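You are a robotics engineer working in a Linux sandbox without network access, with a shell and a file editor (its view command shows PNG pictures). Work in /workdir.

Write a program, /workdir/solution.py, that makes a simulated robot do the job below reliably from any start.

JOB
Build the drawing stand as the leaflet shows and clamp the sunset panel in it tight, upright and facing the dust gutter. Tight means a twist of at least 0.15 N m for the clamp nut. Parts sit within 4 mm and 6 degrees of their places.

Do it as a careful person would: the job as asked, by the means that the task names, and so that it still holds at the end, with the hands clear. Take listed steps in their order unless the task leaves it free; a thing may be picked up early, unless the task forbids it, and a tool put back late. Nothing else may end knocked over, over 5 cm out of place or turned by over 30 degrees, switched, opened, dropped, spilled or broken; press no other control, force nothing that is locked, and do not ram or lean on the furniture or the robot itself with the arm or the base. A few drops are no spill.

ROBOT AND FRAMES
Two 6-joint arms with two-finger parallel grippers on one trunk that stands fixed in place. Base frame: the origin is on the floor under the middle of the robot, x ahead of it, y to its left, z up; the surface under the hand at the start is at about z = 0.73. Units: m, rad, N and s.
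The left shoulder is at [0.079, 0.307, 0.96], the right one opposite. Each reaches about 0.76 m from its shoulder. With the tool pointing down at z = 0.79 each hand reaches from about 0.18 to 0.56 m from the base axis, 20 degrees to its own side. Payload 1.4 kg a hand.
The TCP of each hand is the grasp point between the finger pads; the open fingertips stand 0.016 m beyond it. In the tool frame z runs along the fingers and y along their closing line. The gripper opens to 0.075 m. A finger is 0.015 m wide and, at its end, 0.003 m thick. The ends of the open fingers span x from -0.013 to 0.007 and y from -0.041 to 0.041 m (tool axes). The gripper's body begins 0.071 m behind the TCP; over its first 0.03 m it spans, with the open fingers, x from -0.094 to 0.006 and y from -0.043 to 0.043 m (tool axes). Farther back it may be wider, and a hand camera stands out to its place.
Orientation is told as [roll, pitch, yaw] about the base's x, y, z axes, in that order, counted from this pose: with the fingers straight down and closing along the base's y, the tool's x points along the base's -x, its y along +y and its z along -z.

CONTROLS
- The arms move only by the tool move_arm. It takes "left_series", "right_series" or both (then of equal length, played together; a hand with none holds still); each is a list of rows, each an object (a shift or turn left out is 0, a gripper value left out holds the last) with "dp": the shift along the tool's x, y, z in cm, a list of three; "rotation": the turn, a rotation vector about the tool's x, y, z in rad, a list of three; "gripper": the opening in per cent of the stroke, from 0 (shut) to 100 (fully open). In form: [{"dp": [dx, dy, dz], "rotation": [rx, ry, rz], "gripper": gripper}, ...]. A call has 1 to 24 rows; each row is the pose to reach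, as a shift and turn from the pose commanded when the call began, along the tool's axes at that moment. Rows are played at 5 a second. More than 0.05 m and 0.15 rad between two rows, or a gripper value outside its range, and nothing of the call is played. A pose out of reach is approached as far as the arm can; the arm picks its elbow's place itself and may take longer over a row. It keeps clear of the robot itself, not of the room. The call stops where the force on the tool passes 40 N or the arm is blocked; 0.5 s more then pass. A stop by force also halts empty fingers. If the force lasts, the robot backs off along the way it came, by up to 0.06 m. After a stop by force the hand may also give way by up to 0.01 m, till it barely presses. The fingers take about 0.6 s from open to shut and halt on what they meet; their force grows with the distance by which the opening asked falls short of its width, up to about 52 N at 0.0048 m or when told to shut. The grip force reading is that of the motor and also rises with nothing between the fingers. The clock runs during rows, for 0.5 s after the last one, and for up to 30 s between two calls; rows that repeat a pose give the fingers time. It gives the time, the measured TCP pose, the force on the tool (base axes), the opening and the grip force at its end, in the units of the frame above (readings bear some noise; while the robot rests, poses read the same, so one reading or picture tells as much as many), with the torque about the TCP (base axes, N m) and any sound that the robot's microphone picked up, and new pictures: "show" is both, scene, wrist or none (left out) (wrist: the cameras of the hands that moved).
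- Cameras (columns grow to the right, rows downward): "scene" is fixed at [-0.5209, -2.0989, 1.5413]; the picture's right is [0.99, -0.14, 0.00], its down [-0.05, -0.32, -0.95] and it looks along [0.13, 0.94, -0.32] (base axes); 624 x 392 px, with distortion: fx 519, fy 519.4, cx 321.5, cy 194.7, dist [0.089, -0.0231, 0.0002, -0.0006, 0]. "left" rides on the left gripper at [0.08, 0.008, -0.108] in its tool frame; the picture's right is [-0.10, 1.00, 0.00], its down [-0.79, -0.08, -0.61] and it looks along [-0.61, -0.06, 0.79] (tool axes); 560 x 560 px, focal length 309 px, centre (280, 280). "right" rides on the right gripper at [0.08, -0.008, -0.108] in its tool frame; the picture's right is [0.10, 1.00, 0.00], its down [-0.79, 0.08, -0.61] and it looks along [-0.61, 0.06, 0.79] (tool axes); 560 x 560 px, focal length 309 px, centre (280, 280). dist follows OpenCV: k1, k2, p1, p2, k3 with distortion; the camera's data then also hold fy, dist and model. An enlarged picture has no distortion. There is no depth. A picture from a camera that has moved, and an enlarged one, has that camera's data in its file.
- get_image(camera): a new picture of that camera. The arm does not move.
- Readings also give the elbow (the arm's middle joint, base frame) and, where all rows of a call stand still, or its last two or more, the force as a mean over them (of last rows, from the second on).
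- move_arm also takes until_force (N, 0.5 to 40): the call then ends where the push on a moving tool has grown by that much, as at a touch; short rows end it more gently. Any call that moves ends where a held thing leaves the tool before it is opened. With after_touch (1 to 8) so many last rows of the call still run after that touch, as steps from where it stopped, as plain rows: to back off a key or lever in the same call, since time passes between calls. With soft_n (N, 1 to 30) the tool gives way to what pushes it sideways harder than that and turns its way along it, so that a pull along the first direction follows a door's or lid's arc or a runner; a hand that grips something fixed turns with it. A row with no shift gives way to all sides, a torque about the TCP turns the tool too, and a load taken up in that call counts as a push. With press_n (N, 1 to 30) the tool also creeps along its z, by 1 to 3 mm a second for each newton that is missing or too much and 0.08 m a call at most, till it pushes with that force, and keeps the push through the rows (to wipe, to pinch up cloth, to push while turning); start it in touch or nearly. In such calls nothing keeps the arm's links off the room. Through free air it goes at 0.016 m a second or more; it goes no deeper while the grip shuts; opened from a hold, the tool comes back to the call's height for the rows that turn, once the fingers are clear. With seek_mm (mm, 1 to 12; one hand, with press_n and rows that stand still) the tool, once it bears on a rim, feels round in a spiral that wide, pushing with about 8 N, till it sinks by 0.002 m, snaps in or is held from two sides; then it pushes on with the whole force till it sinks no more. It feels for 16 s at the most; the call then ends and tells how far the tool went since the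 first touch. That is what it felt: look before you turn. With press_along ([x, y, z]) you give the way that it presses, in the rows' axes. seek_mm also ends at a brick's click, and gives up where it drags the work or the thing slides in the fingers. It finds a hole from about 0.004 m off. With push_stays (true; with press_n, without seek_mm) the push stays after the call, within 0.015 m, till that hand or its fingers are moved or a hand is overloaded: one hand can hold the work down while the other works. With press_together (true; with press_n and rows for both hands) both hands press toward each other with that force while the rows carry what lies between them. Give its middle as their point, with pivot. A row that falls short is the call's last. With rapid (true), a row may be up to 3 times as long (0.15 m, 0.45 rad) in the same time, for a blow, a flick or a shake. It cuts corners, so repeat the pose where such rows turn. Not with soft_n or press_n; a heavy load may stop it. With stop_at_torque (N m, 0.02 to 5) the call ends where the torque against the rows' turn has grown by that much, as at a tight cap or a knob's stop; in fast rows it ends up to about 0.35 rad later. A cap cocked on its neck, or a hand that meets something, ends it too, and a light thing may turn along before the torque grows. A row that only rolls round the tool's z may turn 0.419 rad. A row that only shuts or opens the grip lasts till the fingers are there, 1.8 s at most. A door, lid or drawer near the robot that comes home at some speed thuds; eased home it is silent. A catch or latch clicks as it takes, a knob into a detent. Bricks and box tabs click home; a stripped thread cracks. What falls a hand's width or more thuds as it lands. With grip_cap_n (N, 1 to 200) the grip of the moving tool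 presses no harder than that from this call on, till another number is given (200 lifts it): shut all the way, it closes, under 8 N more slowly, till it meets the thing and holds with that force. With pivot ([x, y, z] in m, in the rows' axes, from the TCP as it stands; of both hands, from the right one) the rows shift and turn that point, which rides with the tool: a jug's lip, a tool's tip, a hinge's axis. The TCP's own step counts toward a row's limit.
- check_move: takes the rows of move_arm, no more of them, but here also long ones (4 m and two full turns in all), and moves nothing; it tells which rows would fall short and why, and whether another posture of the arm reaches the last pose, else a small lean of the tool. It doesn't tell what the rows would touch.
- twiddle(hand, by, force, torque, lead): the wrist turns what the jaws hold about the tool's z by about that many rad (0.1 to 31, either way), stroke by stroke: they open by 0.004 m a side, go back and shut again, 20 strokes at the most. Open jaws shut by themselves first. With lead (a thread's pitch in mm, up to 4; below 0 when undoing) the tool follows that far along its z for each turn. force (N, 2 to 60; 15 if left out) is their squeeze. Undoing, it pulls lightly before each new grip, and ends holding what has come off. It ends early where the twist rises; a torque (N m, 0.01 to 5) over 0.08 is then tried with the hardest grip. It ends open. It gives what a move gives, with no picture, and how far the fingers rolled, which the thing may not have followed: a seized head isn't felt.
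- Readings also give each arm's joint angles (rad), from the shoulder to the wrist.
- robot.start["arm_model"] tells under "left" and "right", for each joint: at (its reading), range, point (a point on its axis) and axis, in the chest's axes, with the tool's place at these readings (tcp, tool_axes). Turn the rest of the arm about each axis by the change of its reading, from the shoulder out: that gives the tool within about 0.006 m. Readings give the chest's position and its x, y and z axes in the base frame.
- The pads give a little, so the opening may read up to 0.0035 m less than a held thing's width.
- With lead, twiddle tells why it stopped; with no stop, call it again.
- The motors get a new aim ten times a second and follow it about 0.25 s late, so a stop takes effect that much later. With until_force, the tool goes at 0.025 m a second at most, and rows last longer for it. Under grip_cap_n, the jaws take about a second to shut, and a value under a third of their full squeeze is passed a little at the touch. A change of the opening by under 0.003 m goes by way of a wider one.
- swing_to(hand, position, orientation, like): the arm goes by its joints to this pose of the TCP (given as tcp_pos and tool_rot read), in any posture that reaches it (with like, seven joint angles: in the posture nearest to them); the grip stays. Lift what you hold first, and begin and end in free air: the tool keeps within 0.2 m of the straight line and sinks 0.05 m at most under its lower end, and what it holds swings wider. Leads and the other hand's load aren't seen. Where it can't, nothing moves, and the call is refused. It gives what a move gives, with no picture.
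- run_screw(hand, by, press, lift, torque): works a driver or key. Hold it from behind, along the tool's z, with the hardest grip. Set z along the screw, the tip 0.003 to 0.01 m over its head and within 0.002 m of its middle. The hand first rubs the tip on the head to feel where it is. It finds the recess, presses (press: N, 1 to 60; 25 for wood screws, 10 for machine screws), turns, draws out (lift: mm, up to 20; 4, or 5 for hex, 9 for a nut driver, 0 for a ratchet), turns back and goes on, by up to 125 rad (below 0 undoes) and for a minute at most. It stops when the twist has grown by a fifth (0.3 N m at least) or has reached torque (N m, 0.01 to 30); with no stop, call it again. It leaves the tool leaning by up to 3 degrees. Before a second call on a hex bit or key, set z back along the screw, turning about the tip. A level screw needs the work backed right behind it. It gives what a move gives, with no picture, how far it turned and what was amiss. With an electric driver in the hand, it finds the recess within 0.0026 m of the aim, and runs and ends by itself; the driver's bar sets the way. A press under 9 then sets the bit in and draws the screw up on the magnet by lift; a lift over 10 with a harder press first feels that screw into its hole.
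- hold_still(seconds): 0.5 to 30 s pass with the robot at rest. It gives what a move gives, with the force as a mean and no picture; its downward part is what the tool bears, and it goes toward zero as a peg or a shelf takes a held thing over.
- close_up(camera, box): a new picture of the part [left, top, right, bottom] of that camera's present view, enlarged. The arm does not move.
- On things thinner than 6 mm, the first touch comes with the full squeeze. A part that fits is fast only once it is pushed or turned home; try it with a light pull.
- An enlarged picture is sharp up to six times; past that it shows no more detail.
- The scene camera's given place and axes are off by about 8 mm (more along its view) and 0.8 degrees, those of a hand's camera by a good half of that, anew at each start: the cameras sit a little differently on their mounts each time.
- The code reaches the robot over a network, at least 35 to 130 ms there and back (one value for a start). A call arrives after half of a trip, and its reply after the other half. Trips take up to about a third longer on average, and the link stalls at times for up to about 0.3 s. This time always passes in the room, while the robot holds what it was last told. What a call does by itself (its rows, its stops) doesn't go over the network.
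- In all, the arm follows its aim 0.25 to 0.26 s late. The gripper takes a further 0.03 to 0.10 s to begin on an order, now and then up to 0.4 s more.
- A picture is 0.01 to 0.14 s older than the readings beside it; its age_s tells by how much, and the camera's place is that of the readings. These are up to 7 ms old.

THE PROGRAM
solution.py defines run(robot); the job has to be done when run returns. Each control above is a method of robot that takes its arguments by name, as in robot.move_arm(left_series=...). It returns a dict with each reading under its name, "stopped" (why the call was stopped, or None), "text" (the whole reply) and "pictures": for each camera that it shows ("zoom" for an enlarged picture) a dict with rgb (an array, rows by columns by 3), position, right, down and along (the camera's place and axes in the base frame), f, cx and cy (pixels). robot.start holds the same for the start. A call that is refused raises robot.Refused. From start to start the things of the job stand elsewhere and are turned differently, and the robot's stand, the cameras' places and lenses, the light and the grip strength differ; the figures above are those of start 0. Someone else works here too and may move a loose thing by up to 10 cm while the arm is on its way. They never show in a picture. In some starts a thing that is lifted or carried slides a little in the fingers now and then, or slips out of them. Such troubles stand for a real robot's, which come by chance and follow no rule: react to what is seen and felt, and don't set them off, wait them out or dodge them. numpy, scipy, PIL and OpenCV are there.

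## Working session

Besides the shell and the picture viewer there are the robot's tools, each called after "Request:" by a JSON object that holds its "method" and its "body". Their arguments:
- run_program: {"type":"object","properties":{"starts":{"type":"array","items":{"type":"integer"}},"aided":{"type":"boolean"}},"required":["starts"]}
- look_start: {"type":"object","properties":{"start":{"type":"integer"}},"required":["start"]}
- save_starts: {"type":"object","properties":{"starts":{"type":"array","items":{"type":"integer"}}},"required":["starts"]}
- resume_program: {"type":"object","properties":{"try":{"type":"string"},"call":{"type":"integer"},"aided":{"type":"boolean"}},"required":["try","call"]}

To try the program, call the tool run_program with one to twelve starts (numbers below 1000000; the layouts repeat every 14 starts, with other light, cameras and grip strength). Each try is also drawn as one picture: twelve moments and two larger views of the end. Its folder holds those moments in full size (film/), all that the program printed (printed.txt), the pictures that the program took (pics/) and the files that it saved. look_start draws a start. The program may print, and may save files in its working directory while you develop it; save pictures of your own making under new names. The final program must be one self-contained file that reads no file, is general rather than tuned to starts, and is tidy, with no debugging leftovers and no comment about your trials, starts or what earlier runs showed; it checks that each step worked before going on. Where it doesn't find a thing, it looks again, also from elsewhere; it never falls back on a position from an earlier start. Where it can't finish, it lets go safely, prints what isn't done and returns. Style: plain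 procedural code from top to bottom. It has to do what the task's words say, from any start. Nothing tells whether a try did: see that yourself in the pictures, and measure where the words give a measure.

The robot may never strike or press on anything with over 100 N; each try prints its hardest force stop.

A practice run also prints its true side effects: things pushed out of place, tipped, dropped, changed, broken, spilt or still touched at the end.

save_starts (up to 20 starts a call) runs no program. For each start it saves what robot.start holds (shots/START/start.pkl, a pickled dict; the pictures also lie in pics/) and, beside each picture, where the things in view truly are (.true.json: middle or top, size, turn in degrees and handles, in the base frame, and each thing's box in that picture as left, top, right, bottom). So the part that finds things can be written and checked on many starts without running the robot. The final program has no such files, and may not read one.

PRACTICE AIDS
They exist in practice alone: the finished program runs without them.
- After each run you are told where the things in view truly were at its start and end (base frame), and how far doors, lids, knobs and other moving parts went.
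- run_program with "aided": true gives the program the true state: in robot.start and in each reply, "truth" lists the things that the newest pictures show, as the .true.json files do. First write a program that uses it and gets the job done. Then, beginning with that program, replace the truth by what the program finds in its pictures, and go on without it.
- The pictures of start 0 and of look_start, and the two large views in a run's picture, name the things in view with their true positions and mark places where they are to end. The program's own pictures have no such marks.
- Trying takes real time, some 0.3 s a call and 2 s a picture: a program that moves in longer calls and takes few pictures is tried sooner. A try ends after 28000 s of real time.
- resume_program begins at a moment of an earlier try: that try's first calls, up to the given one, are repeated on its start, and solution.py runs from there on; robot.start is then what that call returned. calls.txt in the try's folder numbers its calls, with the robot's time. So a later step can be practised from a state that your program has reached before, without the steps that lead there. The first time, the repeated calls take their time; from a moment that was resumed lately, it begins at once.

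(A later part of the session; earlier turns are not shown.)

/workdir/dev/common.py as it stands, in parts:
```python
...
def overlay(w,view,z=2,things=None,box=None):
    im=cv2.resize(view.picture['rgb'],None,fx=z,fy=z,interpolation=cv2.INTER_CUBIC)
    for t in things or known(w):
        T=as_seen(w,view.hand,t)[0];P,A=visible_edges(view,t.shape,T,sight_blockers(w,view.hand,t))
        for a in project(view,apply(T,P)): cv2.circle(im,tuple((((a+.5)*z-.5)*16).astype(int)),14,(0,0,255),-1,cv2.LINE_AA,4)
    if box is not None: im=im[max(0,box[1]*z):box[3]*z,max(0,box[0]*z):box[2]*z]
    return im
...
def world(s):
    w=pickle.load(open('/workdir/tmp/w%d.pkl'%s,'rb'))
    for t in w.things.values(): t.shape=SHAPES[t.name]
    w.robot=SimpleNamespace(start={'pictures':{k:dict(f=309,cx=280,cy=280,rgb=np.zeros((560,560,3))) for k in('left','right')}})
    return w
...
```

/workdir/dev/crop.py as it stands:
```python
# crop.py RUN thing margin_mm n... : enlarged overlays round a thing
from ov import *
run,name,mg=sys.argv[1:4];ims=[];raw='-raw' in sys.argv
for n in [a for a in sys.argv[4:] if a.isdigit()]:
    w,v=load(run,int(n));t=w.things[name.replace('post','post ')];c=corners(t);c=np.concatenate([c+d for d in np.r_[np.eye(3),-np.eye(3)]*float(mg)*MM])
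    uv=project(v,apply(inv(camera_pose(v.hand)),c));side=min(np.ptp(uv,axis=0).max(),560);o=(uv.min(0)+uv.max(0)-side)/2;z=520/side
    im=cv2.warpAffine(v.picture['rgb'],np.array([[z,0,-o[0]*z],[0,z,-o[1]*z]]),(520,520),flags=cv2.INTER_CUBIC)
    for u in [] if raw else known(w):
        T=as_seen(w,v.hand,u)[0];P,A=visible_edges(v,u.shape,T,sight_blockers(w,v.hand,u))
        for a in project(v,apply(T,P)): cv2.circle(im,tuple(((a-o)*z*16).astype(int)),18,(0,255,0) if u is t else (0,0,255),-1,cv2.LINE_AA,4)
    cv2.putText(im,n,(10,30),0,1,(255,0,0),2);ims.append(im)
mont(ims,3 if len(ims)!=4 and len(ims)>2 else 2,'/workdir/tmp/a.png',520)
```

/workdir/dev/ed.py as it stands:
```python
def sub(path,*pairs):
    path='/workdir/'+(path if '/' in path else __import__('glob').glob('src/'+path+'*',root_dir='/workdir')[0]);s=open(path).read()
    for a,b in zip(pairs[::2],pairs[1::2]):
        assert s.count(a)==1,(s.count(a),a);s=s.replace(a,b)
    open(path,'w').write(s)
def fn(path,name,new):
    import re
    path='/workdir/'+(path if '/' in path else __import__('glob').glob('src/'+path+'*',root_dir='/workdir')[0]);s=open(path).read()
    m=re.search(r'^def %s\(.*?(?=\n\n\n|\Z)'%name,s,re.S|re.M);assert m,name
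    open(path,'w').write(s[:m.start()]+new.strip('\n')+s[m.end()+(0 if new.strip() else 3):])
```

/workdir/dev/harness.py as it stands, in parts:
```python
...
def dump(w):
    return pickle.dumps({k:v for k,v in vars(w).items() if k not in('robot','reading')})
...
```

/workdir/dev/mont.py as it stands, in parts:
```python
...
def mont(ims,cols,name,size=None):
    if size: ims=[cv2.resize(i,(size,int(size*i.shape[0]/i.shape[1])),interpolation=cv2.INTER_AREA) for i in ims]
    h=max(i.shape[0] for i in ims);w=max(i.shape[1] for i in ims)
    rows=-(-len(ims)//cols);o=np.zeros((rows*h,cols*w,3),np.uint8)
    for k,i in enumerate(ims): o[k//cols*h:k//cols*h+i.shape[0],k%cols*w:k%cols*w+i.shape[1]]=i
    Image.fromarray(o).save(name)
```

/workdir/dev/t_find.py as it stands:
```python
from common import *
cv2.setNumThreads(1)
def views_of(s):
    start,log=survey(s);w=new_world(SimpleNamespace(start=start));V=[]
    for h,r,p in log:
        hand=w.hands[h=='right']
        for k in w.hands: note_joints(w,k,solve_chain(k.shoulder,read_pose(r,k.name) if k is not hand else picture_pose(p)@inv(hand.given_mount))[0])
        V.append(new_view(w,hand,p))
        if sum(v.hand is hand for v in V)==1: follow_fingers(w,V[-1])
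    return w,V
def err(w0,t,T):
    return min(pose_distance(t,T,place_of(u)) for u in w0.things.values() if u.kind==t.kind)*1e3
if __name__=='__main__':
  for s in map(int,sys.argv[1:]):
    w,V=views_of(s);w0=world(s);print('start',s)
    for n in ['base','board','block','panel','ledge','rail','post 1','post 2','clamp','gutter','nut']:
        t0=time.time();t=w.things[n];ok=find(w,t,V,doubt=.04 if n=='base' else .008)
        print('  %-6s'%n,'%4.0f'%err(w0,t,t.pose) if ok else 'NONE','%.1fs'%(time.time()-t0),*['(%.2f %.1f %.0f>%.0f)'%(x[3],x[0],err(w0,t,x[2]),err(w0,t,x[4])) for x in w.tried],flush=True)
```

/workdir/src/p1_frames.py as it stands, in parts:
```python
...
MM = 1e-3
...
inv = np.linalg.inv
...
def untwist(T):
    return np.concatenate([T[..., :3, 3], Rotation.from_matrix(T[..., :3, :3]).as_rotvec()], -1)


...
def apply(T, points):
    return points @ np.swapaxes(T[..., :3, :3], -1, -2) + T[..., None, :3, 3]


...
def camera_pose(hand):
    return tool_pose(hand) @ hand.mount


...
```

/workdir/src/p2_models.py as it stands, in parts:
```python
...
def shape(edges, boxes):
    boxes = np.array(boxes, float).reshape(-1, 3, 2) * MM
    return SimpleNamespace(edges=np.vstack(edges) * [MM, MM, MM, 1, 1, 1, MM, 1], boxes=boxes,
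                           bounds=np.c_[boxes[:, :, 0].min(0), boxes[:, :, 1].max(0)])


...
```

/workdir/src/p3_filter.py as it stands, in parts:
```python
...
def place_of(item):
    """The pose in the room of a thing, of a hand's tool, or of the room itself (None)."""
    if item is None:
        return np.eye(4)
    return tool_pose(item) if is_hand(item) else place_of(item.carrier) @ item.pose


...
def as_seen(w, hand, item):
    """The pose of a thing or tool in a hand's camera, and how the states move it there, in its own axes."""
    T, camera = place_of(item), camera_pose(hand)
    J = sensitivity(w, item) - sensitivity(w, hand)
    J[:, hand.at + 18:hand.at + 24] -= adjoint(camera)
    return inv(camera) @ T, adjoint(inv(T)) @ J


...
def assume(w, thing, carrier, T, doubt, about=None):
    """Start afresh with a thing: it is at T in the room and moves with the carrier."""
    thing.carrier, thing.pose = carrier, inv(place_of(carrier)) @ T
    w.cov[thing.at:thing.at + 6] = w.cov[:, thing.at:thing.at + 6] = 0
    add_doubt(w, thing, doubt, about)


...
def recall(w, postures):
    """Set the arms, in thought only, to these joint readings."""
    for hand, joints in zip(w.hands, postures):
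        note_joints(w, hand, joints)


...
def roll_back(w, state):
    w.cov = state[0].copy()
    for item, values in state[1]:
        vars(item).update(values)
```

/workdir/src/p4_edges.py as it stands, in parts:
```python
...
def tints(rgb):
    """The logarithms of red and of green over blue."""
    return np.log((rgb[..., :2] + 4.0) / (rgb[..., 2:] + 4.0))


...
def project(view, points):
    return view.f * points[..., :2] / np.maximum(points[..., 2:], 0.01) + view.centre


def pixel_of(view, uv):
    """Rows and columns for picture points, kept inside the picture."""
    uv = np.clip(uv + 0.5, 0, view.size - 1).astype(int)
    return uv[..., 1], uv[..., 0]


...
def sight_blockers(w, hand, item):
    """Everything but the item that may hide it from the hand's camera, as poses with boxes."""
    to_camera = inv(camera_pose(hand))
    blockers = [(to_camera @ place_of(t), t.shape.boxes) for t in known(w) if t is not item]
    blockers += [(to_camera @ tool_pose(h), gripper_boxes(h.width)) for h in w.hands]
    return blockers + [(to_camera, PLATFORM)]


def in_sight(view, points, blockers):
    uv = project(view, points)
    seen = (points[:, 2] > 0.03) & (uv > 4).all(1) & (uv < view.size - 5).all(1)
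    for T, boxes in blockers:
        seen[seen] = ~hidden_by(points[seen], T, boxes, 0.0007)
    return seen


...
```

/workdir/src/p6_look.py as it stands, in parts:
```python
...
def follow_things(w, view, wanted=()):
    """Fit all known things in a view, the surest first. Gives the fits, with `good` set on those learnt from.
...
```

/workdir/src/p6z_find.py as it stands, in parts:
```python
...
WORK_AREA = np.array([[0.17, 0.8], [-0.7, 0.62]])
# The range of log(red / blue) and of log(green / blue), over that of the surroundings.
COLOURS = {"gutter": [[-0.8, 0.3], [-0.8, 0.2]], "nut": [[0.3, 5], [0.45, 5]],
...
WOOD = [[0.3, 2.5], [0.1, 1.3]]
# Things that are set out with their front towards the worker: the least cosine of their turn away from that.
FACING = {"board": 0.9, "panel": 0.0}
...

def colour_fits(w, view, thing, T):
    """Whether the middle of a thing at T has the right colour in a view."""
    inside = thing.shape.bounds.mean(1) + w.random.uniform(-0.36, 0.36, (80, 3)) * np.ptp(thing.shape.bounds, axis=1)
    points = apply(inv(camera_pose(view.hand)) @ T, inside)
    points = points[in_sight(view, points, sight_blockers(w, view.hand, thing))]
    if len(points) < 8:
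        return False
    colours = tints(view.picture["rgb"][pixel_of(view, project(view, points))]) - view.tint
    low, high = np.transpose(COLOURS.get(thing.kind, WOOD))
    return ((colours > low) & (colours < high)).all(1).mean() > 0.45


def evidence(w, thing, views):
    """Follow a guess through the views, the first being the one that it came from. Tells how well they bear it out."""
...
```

```bash
cd /workdir/dev; cat > t_col2.py <<'E'
from t_find import *
for s in map(int,sys.argv[1:]):
    w,V=views_of(s);w0=world(s)
    for n in w.things: assume(w,w.things[n],None,place_of(w0.things[n]),[.003,.003,.001,.01,.01,.01])
    for v in V:
        recall(w,v.postures);follow_things(w,v)
    t=w.things['panel'];out=[]
    for k,v in enumerate(V):
        recall(w,v.postures);T=as_seen(w,v.hand,t)[0]
        row=[]
        for z in (35,55,75,100,125,150):
            P=apply(T,np.c_[np.linspace(-80,80,40),np.full(40,-3),z+np.random.uniform(-8,8,40)]*MM);P=P[in_sight(v,P,sight_blockers(w,v.hand,t))]
            row.append(np.median(tints(v.picture['rgb'][pixel_of(v,project(v,P))])-v.tint,0) if len(P)>10 else [np.nan]*2)
        if k in(0,6,8,10): print(s,k,*['%5.2f %5.2f |'%tuple(r) for r in row])
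E
export OMP_NUM_THREADS=1; (python t_col2.py 0 1 2 3 > /tmp/f1.txt &  python t_col2.py 6 8 10 13 > /tmp/f2.txt; wait); cat /tmp/f1.txt /tmp/f2.txt; grep -n "nut" ../runs/02[789]*/dev.txt | grep LOOK | awk '{print $1,$2,$3,$4}' | tr '\n' ';' | cut -c1-2500
```

```text
0 0  0.28  0.16 | -0.37 -0.18 | -0.45 -0.27 |  0.51  0.22 |  0.26 -0.01 |  0.05 -0.21 |
0 6  0.26  0.14 | -0.36 -0.18 | -0.44 -0.24 |  0.50  0.22 |  0.28 -0.01 |  0.03 -0.24 |
0 8   nan   nan |   nan   nan |   nan   nan |   nan   nan |   nan   nan |   nan   nan |
0 10  0.26  0.16 | -0.35 -0.18 | -0.43 -0.27 |  0.54  0.23 |  0.29 -0.01 |  0.05 -0.19 |
1 0 -0.06 -0.01 | -0.59 -0.29 | -0.35 -0.23 |  0.44  0.15 |  0.20 -0.06 | -0.04 -0.28 |
1 6 -0.20 -0.08 | -0.41 -0.22 | -0.10 -0.12 |  0.42  0.11 |  0.19 -0.06 | -0.03 -0.25 |
1 8 -0.29 -0.15 | -0.40 -0.21 | -0.10 -0.08 |  0.39  0.11 |   nan   nan |   nan   nan |
1 10  0.09  0.06 | -0.43 -0.23 |  0.06 -0.05 |  0.45  0.13 |  0.23 -0.05 | -0.01 -0.23 |
2 0 -0.16 -0.06 | -0.45 -0.25 |  0.18  0.02 |  0.46  0.16 |  0.21 -0.06 | -0.03 -0.28 |
2 6  0.11  0.06 | -0.42 -0.24 | -0.20 -0.15 |  0.47  0.16 |  0.23 -0.04 |  0.00 -0.23 |
2 8 -0.11 -0.06 | -0.46 -0.27 | -0.14 -0.15 |   nan   nan |   nan   nan |   nan   nan |
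2 10 -0.21 -0.10 | -0.39 -0.23 |  0.39  0.14 |  0.42  0.14 |  0.19 -0.09 | -0.01 -0.25 |
3 0  0.29  0.17 | -0.63 -0.28 | -0.42 -0.25 |  0.50  0.23 |  0.29 -0.02 |   nan   nan |
3 6  0.15  0.10 | -0.43 -0.22 | -0.35 -0.22 |  0.48  0.20 |  0.26 -0.02 |  0.02 -0.23 |
3 8 -0.43 -0.16 | -0.62 -0.28 | -0.40 -0.27 |   nan   nan |   nan   nan |   nan   nan |
3 10  0.23  0.14 | -0.52 -0.27 | -0.32 -0.23 |  0.50  0.20 |  0.25 -0.04 |  0.02 -0.22 |
6 0  0.21  0.11 | -0.47 -0.24 | -0.42 -0.26 |  0.53  0.21 |  0.26 -0.03 |  0.02 -0.25 |
6 6  0.15  0.09 | -0.42 -0.22 | -0.32 -0.18 |  0.48  0.17 |  0.23 -0.04 |  0.00 -0.23 |
6 8   nan   nan |   nan   nan |   nan   nan |   nan   nan |   nan   nan |   nan   nan |
6 10  0.26  0.14 | -0.39 -0.22 | -0.35 -0.25 |  0.52  0.20 |  0.26 -0.01 |  0.02 -0.22 |
8 0  0.28  0.15 | -0.53 -0.25 | -0.37 -0.22 |  0.53  0.20 |  0.28 -0.03 |   nan   nan |
8 6  0.27  0.17 | -0.63 -0.28 | -0.52 -0.31 |  0.53  0.22 |  0.26 -0.01 |  0.02 -0.23 |
8 8  0.25  0.14 | -0.51 -0.23 | -0.29 -0.20 |  0.54  0.18 |  0.26 -0.04 |   nan   nan |
8 10 -0.13 -0.05 | -0.56 -0.27 | -0.32 -0.21 |  0.48  0.18 |  0.23 -0.05 |  0.02 -0.23 |
10 0  0.11  0.05 | -0.38 -0.19 |  0.02 -0.07 |  0.44  0.19 |  0.24 -0.04 | -0.03 -0.24 |
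10 6  0.04  0.04 | -0.55 -0.27 |  0.28  0.07 |  0.44  0.14 |  0.19 -0.06 | -0.03 -0.25 |
10 8 -0.42 -0.18 | -0.64 -0.31 | -0.10 -0.08 |  0.39  0.14 |   nan   nan |   nan   nan |
10 10 -0.31 -0.12 | -0.53 -0.26 |  0.25  0.09 |  0.43  0.14 |  0.19 -0.06 | -0.02 -0.25 |
13 0  0.22  0.13 | -0.49 -0.24 | -0.19 -0.16 |  0.50  0.20 |   nan   nan |   nan   nan |
13 6  0.12  0.07 | -0.40 -0.22 | -0.24 -0.21 |  0.48  0.18 |  0.26 -0.01 |  0.04 -0.20 |
13 8 -0.23 -0.11 |   nan   nan |   nan   nan |   nan   nan |   nan   nan |   nan   nan |
13 10  0.03 -0.01 | -0.40 -0.21 | -0.21 -0.15 |  0.51  0.20 |  0.25 -0.02 |  0.03 -0.22 |
../runs/027_start0/dev.txt:4:330 LOOK r f309;../runs/027_start0/dev.txt:6:332 LOOK r f309;../runs/027_start0/dev.txt:10:336 LOOK r f309;../runs/027_start0/dev.txt:14:338 LOOK r f309;../runs/027_start0/dev.txt:17:341 LOOK r f309;../runs/027_start0/dev.txt:18:342 LOOK l f1037;../runs/027_start0/dev.txt:22:346 LOOK r f309;../runs/027_start0/dev.txt:23:347 LOOK l f1037;../runs/027_start0/dev.txt:27:350 LOOK r f309;../runs/027_start0/dev.txt:28:351 LOOK l f1037;../runs/028_start0/dev.txt:12:363 LOOK r f309;../runs/028_start0/dev.txt:16:366 LOOK r f309;../runs/028_start0/dev.txt:20:368 LOOK r f309;../runs/028_start0/dev.txt:25:371 LOOK r f309;../runs/028_start0/dev.txt:33:377 LOOK r f309;../runs/028_start0/dev.txt:41:383 LOOK r f309;../runs/028_start0/dev.txt:49:389 LOOK r f309;../runs/028_start0/dev.txt:57:395 LOOK r f309;../runs/028_start0/dev.txt:65:401 LOOK r f309;../runs/029_start0/dev.txt:10:410 LOOK r f309;../runs/029_start0/dev.txt:25:419 LOOK r f309;../runs/029_start0/dev.txt:40:428 LOOK r f309;../runs/029_start0/dev.txt:55:437 LOOK r f309;../runs/029_start0/dev.txt:94:458 LOOK r f309;../runs/029_start0/dev.txt:133:479 LOOK r f309;
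```

```bash
cd /workdir/dev; cat > x.py <<'E'
from ed import *
s=open('/workdir/src/p6z_find.py').read()
a=s.index('# The range of log(red');b=s.index('# Things that are set out')
s=s[:a]+'''# Colour bands: from and to which share of a thing's height, and there the least and the most of its tints
# over those of the surroundings. The panel shows blue sea below and purple sky above.
WOOD = [(0.14, 0.86, (0.3, 0.1), (2.5, 1.3))]
COLOURS = {"gutter": [(0.14, 0.86, (-0.8, -0.8), (0.3, 0.2))], "nut": [(0.14, 0.86, (0.3, 0.45), (5, 5))],
           "board": [(0.14, 0.86, (-0.5, -0.5), (0.5, 0.5))],
           "panel": [(0.3, 0.38, (-2, -2), (-0.1, 0)), (0.8, 0.95, (-0.25, -0.7), (0.45, -0.02))]}
'''+s[b:]
open('/workdir/src/p6z_find.py','w').write(s)
fn('p6z','colour_fits','''
def colour_fits(w, view, thing, T):
    """Whether a thing at T has the right colours in a view."""
    blockers, bounds, verdicts = sight_blockers(w, view.hand, thing), thing.shape.bounds, []
    for bottom, top, low, high in COLOURS.get(thing.kind, WOOD):
        inside = bounds[:, 0] + w.random.uniform([0.14, 0.14, bottom], [0.86, 0.86, top], (80, 3)) * np.ptp(bounds, axis=1)
        points = apply(inv(camera_pose(view.hand)) @ T, inside)
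        points = points[in_sight(view, points, blockers)]
        if len(points) >= 8:
            colours = tints(view.picture["rgb"][pixel_of(view, project(view, points))]) - view.tint
            verdicts.append(((colours > low) & (colours < high)).all(1).mean() > 0.4)
    return any(verdicts) and all(verdicts)
''')
sub('dev/t_find.py',"['base','board','block','panel','ledge','rail','post 1','post 2','clamp','gutter','nut']","['base','board','ledge','post 1','post 2','rail','panel','block','clamp','gutter','nut']",
"""        print('  %-6s'%n,""","""        if n=='gutter': pickle.dump([(x[0],x[4]) for x in w.tried],open('/tmp/g%d.pkl'%s,'wb'));G=[(x[0],x[1]) for x in w.tried if err(w0,t,x[4])>60]
        good=max([x[0] for x in w.tried if err(w0,t,x[4])<28],default=0);bad=max([x[0] for x in w.tried if err(w0,t,x[4])>=45],default=0)
        if good>1.2 and good>1.3*bad and err(w0,t,t.pose)<28: continue
        print('  %-6s'%n,""")
open('/workdir/dev/t_find.py','a').write('''
    if G and max(g[0] for g in G)>.5:
        roll_back(w,max(G,key=lambda g:g[0])[1]);ims=[]
        for v in V: recall(w,v.postures);ims.append(overlay(w,v,things=[w.things['gutter']]))
        mont(ims,4,'/workdir/tmp/g%d.png'%s,480)
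''')
E
python x.py; export OMP_NUM_THREADS=1; (python t_find.py 0 1 2 3 4 5 6 > /tmp/f1.txt &  python t_find.py 7 8 9 10 11 12 13 > /tmp/f2.txt; wait); cat /tmp/f1.txt /tmp/f2.txt | cut -c1-170; ls ../tmp/g*.png
```

```text
start 0
  panel  NONE 1.6s (0.47 0.0 43>43) (0.41 0.0 437>437) (0.35 0.0 651>621) (0.34 0.0 648>621)
  block     3 2.5s (0.58 0.0 169>169) (0.55 0.0 63>63) (0.52 0.0 191>191) (0.50 0.8 3>3) (0.50 0.0 492>492) (0.49 0.0 166>167) (0.47 0.0 118>121) (0.47 0.0 217>213)
start 1
  panel    12 4.7s (0.62 1.0 25>12) (0.51 0.3 35>26) (0.49 0.4 14>28) (0.42 0.0 292>290) (0.41 0.0 125>125) (0.38 0.0 618>600) (0.35 0.0 544>544)
  gutter   25 5.9s (0.64 1.0 22>21) (0.55 0.2 497>509) (0.55 0.0 377>377) (0.55 0.0 517>527) (0.54 0.0 266>265) (0.54 0.6 45>29) (0.54 0.0 130>131) (0.53 1.1 32>25)
start 2
  panel    17 2.6s (0.60 1.2 16>17) (0.55 0.3 12>8) (0.53 0.5 13>16) (0.44 0.0 268>268)
start 3
  gutter  522 3.7s (0.63 1.1 8>11) (0.58 0.8 31>6) (0.56 0.8 487>488) (0.52 0.0 568>572) (0.50 0.1 150>142) (0.49 0.6 464>473) (0.48 1.3 514>522) (0.48 0.0 465>466)
start 4
start 5
  clamp     9 3.4s (0.66 3.4 9>9) (0.60 2.7 73>73) (0.55 0.7 50>52) (0.54 0.6 53>53) (0.48 0.0 264>264) (0.41 0.0 63>61) (0.40 0.0 251>251) (0.40 0.0 248>248)
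  nut       8 2.2s (0.66 1.0 9>9) (0.48 0.3 792>792) (0.47 1.2 10>8)
start 6
  panel    12 2.9s (0.58 1.1 8>12) (0.56 0.0 15>27) (0.46 0.0 498>484) (0.46 0.0 290>290) (0.43 0.0 577>577) (0.42 0.0 288>288) (0.39 0.0 635>635) (0.38 0.0 468>458)
  nut      11 1.8s (0.58 0.7 11>11) (0.49 0.7 802>807)
start 7
  panel    14 3.5s (0.58 0.3 22>26) (0.58 0.2 22>27) (0.54 0.2 37>32) (0.52 0.0 44>37) (0.40 0.5 19>14) (0.39 0.0 617>603)
  nut       5 1.6s (0.57 1.2 6>5) (0.52 0.0 873>873)
start 8
  clamp     7 2.8s (0.62 2.4 7>7) (0.55 1.9 73>73) (0.53 1.0 52>52) (0.52 0.9 53>52)
  nut      10 2.2s (0.57 1.0 11>10) (0.54 0.5 775>774)
start 9
  panel     8 3.8s (0.59 0.0 599>600) (0.57 0.0 597>597) (0.56 0.0 602>602) (0.56 1.0 12>11) (0.51 0.5 19>10) (0.44 1.0 26>8)
start 10
  panel  NONE 1.9s (0.55 0.0 76>83) (0.49 0.0 456>466) (0.38 0.0 449>444) (0.30 0.0 567>564)
start 11
  nut       7 1.7s (0.69 0.6 8>7) (0.51 0.5 893>907)
start 12
  rail     10 3.4s (0.49 0.0 201>201) (0.46 0.4 11>10) (0.46 0.0 174>159) (0.45 0.0 149>153) (0.44 0.0 72>66) (0.44 0.3 33>17) (0.42 0.0 121>128) (0.39 0.0 160>160)
  nut      14 2.3s (0.73 0.0 768>769) (0.62 1.1 17>14) (0.54 0.4 800>815) (0.52 0.6 30>16) (0.48 0.4 816>815)
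start 13
  panel  NONE 1.7s (0.47 0.0 23>30) (0.30 0.0 46>49)
  block    19 3.0s (0.56 0.0 128>132) (0.52 0.0 41>38) (0.51 0.0 134>138) (0.50 0.0 217>217) (0.50 0.0 208>207) (0.49 0.0 119>119) (0.49 0.9 19>19) (0.48 0.0 185>182)
  clamp    21 3.0s (0.60 1.8 22>21) (0.58 1.4 76>76) (0.52 0.6 57>55) (0.48 0.0 317>317) (0.47 0.0 394>393) (0.47 0.0 328>328) (0.46 1.2 82>77) (0.46 0.0 280>281)
../tmp/g12.png
../tmp/g3.png
../tmp/g8.png
```

View /workdir/tmp/g3.png

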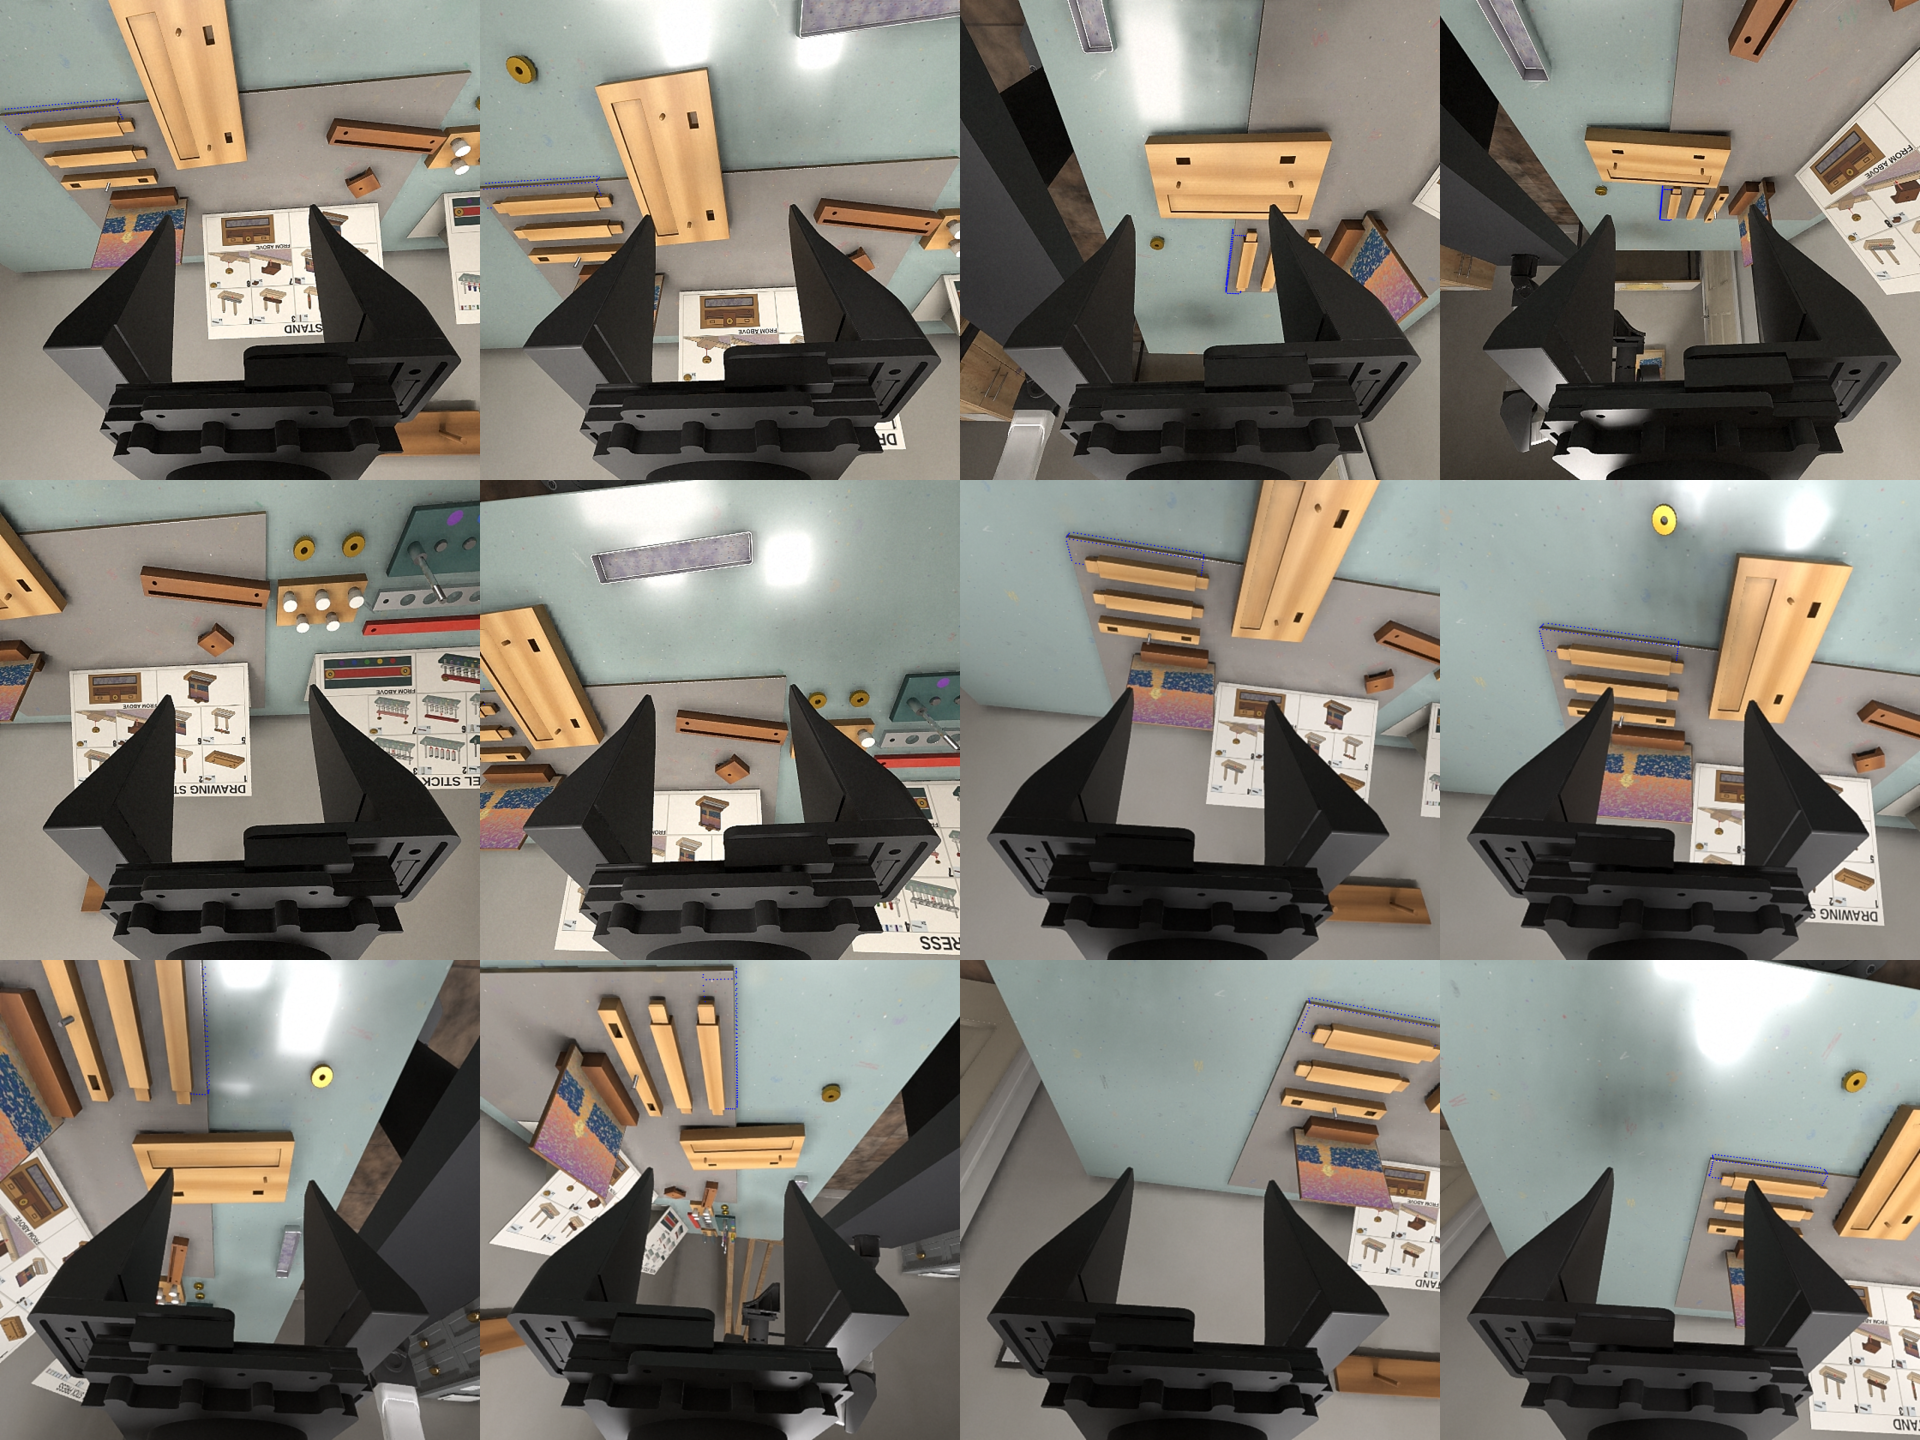

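```bash
cd /workdir/dev; cat > t_col2.py <<'E'
from t_find import *
for s in map(int,sys.argv[1:]):
    w,V=views_of(s);w0=world(s)
    for n in w.things: assume(w,w.things[n],None,place_of(w0.things[n]),[.003,.003,.001,.01,.01,.01])
    F=[]
    for v in V:
        recall(w,v.postures);F.append(follow_things(w,v))
    print('start',s,'panel in block',untwist(inv(w.things['block'].pose)@w.things['panel'].pose)*1e3)
    for n in ['gutter','nut','rail','panel']:
        t=w.things[n];out=[];col=[]
        for k,(v,f) in enumerate(zip(V,F)):
            if n in f:
                out.append('%d:%d,%d,%d/%d'%(k,100*f[n].merit,100*f[n].share,100*f[n].support,f[n].count))
                recall(w,v.postures);b=t.shape.bounds;P=apply(as_seen(w,v.hand,t)[0],b[:,0]+np.random.uniform(.14,.86,(80,3))*np.ptp(b,axis=1));P=P[in_sight(v,P,sight_blockers(w,v.hand,t))]
                if len(P)>8: col.append('%.2f,%.2f'%tuple(np.median(tints(v.picture['rgb'][pixel_of(v,project(v,P))])-v.tint,0)))
        print('  ',n,*out)
        if n=='gutter': print('      ',*col)
    col=[]
    for v in V[::2]:
        recall(w,v.postures);t=w.things['board'];P=apply(as_seen(w,v.hand,t)[0],np.random.uniform([-.35,.01,.009],[.35,.2,.009],(200,3)));P=P[in_sight(v,P,sight_blockers(w,v.hand,t))]
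        col.append('%.2f,%.2f'%tuple(np.median(tints(v.picture['rgb'][pixel_of(v,project(v,P))])-v.tint,0)))
    print('   board',*col)
E
export OMP_NUM_THREADS=1; (python t_col2.py 1 3 6 > /tmp/f1.txt &  python t_col2.py 8 11 12 > /tmp/f2.txt; wait); cat /tmp/f1.txt /tmp/f2.txt; python crop.py 027 nut 8 330 332 336 338 342 351
```

```text
start 1 panel in block [  1.74   0.7   10.07 -48.11   2.38  -0.45]
   gutter 1:67,79,68/107 3:41,42,48/85 5:68,80,59/140 6:43,51,55/27 7:46,61,62/31 8:48,64,40/142 9:42,61,37/44
       -0.11,-0.10 -0.12,-0.11 -0.07,-0.10 -0.12,-0.11 -0.12,-0.10
   nut 0:58,66,61/59 1:58,66,61/59 3:57,69,66/59 6:60,71,65/59 7:59,71,62/59 10:11,13,14/59 11:23,22,21/58
   rail 2:81,93,87/177 3:67,76,61/46 7:77,88,70/68 8:79,92,77/28 9:74,97,95/94 11:76,95,85/133
   panel 0:69,79,75/133 1:70,79,50/39 2:79,95,55/64 3:57,68,46/100 5:79,94,71/59 6:51,63,50/132 7:47,61,51/72 8:63,83,68/31 9:23,26,20/123 10:47,59,58/153 11:64,86,71/59
   board 0.01,-0.00 0.01,0.00 0.00,-0.01 0.01,0.00 0.02,0.00 0.02,-0.00
start 3 panel in block [  0.12  -0.06   8.72 -32.09  -8.09  -1.83]
   gutter 1:85,95,91/48 2:72,84,80/33 3:60,74,78/54 5:76,87,86/128 8:53,66,63/136
       -0.10,-0.12 -0.11,-0.10 -0.05,-0.09 -0.11,-0.11
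   nut 1:75,89,87/59 2:70,83,79/59 3:53,64,59/59 7:75,96,89/59 8:70,93,84/58 9:65,79,75/59 11:65,81,77/59
   rail 0:83,91,80/145 1:79,86,69/88 3:76,87,84/143 5:87,93,82/65 6:82,92,81/138 7:82,90,78/100 8:92,98,94/91 9:81,94,86/144 10:83,92,83/145 11:76,85,68/57
   panel 0:73,90,59/102 2:58,61,49/84 3:65,82,80/74 4:75,94,73/67 6:65,91,83/100 7:60,73,65/30 8:52,50,53/26 9:53,59,49/152 10:54,63,44/153 11:59,55,53/43
   board 0.01,0.00 0.02,0.00 0.01,-0.00 0.01,-0.00 0.03,0.01 0.02,0.00
start 6 panel in block [  1.13  -0.07   7.96 -43.65  -3.54   3.84]
   gutter 0:91,100,91/41 1:82,93,90/89 2:44,51,50/144 3:49,60,44/144 5:42,47,26/144 6:33,41,38/79 7:27,35,33/141 8:26,32,27/144 9:25,27,16/131
       -0.13,-0.12 -0.11,-0.12 -0.10,-0.09 -0.12,-0.12 -0.02,-0.09 -0.12,-0.10 -0.10,-0.10 -0.10,-0.03 -0.07,-0.02
   nut 3:56,62,52/40 10:71,93,90/59 11:69,84,81/58
   rail 0:84,90,79/54 1:77,83,72/37 2:77,87,77/154 3:67,73,66/142 6:79,91,79/181 7:81,92,78/169 9:88,98,91/54 10:77,94,87/155 11:82,93,81/169
   panel 0:64,79,68/94 1:68,91,73/71 3:60,71,50/151 6:56,68,68/118 7:70,82,49/35 9:50,56,42/79 10:53,71,69/153 11:71,84,83/104
   board 0.01,-0.00 0.03,0.01 0.00,-0.01 0.01,-0.00 0.00,-0.01 0.02,0.00
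start 8 panel in block [ -1.    -0.09   8.79 -28.09   2.31  -1.7 ]
   gutter 0:73,85,63/106 1:76,89,62/91 3:73,96,86/27 4:72,83,47/132 5:77,90,50/101 6:65,78,38/57 7:58,69,38/43 9:43,52,51/115
       -0.11,-0.10 -0.05,-0.07 -0.10,-0.09 -0.03,-0.07 -0.11,-0.10 -0.05,-0.09 -0.11,-0.11
   nut 0:53,61,57/39 6:68,79,75/59 7:70,83,79/59 9:54,67,62/59 10:68,81,77/59
   rail 0:81,87,67/174 1:80,86,66/144 2:78,90,74/83 3:66,77,63/181 6:84,95,85/182 7:80,88,73/118 9:76,86,79/38 10:84,95,89/181 11:83,92,82/181
   panel 0:76,93,87/107 1:80,100,71/46 2:55,59,50/88 3:76,93,68/49 4:66,84,71/84 5:59,80,76/35 6:65,83,70/124 7:60,80,68/42 8:40,53,50/39 9:54,75,61/98 10:62,75,57/153
   board 0.01,0.00 0.03,0.01 0.01,-0.00 0.01,0.00 0.05,0.00 0.03,0.01
start 11 panel in block [  1.71   0.71   7.19 -39.9    1.37  -0.12]
   gutter 0:81,94,81/132 1:75,87,58/99 2:45,59,36/52 3:39,51,14/96 4:61,76,56/144 5:69,83,59/106 6:73,86,60/137 7:81,92,64/107 9:46,51,37/116 11:42,50,28/40
       -0.11,-0.10 -0.09,-0.08 -0.09,-0.10 -0.12,-0.12 -0.11,-0.10 -0.04,-0.07 -0.11,-0.09 -0.09,-0.08 -0.11,-0.10
   nut 3:53,59,53/59 10:78,94,91/59 11:70,87,83/31
   rail 0:81,87,68/144 1:75,83,61/117 2:78,85,75/35 3:69,79,75/143 6:82,92,80/181 7:81,88,74/143 8:89,100,95/48 9:91,97,92/87 10:84,91,79/172 11:84,94,83/119
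   panel 0:71,89,74/127 1:69,81,59/49 3:62,77,69/151 5:76,92,71/52 6:61,75,67/129 7:77,88,88/86 9:43,52,52/137 10:61,69,64/145 11:76,100,71/58
   board 0.01,-0.00 0.05,0.01 0.00,-0.01 0.01,0.00 0.01,0.00 0.01,-0.00
start 12 panel in block [  0.39  -0.76   4.47 -62.92  23.56  -2.14]
   gutter 0:67,84,58/138 1:62,74,63/78 2:68,85,72/42 3:79,91,51/90 4:72,86,57/132 5:75,94,66/74 6:60,77,51/105 7:57,74,60/98 9:31,37,34/124
       -0.10,-0.09 -0.08,-0.09 -0.08,-0.08 -0.10,-0.10 -0.09,-0.09 -0.02,-0.06 -0.10,-0.09 -0.06,-0.08 -0.11,-0.11
   nut 0:64,72,67/48 3:52,56,53/32 6:47,54,46/48 7:44,54,46/48 10:34,47,40/59 11:40,49,31/53
   rail 0:71,85,83/47 1:70,82,79/40 6:71,84,78/64 10:56,67,26/116
   panel 0:63,73,65/84 1:61,70,50/31 2:70,85,62/68 3:56,66,44/57 5:72,84,76/70 6:53,68,62/109 7:50,61,57/44 9:33,41,33/85 10:56,65,56/129 11:42,60,60/30
   board 0.01,0.00 0.03,0.01 0.01,-0.01 0.01,0.00 0.03,0.00 0.02,0.00
```

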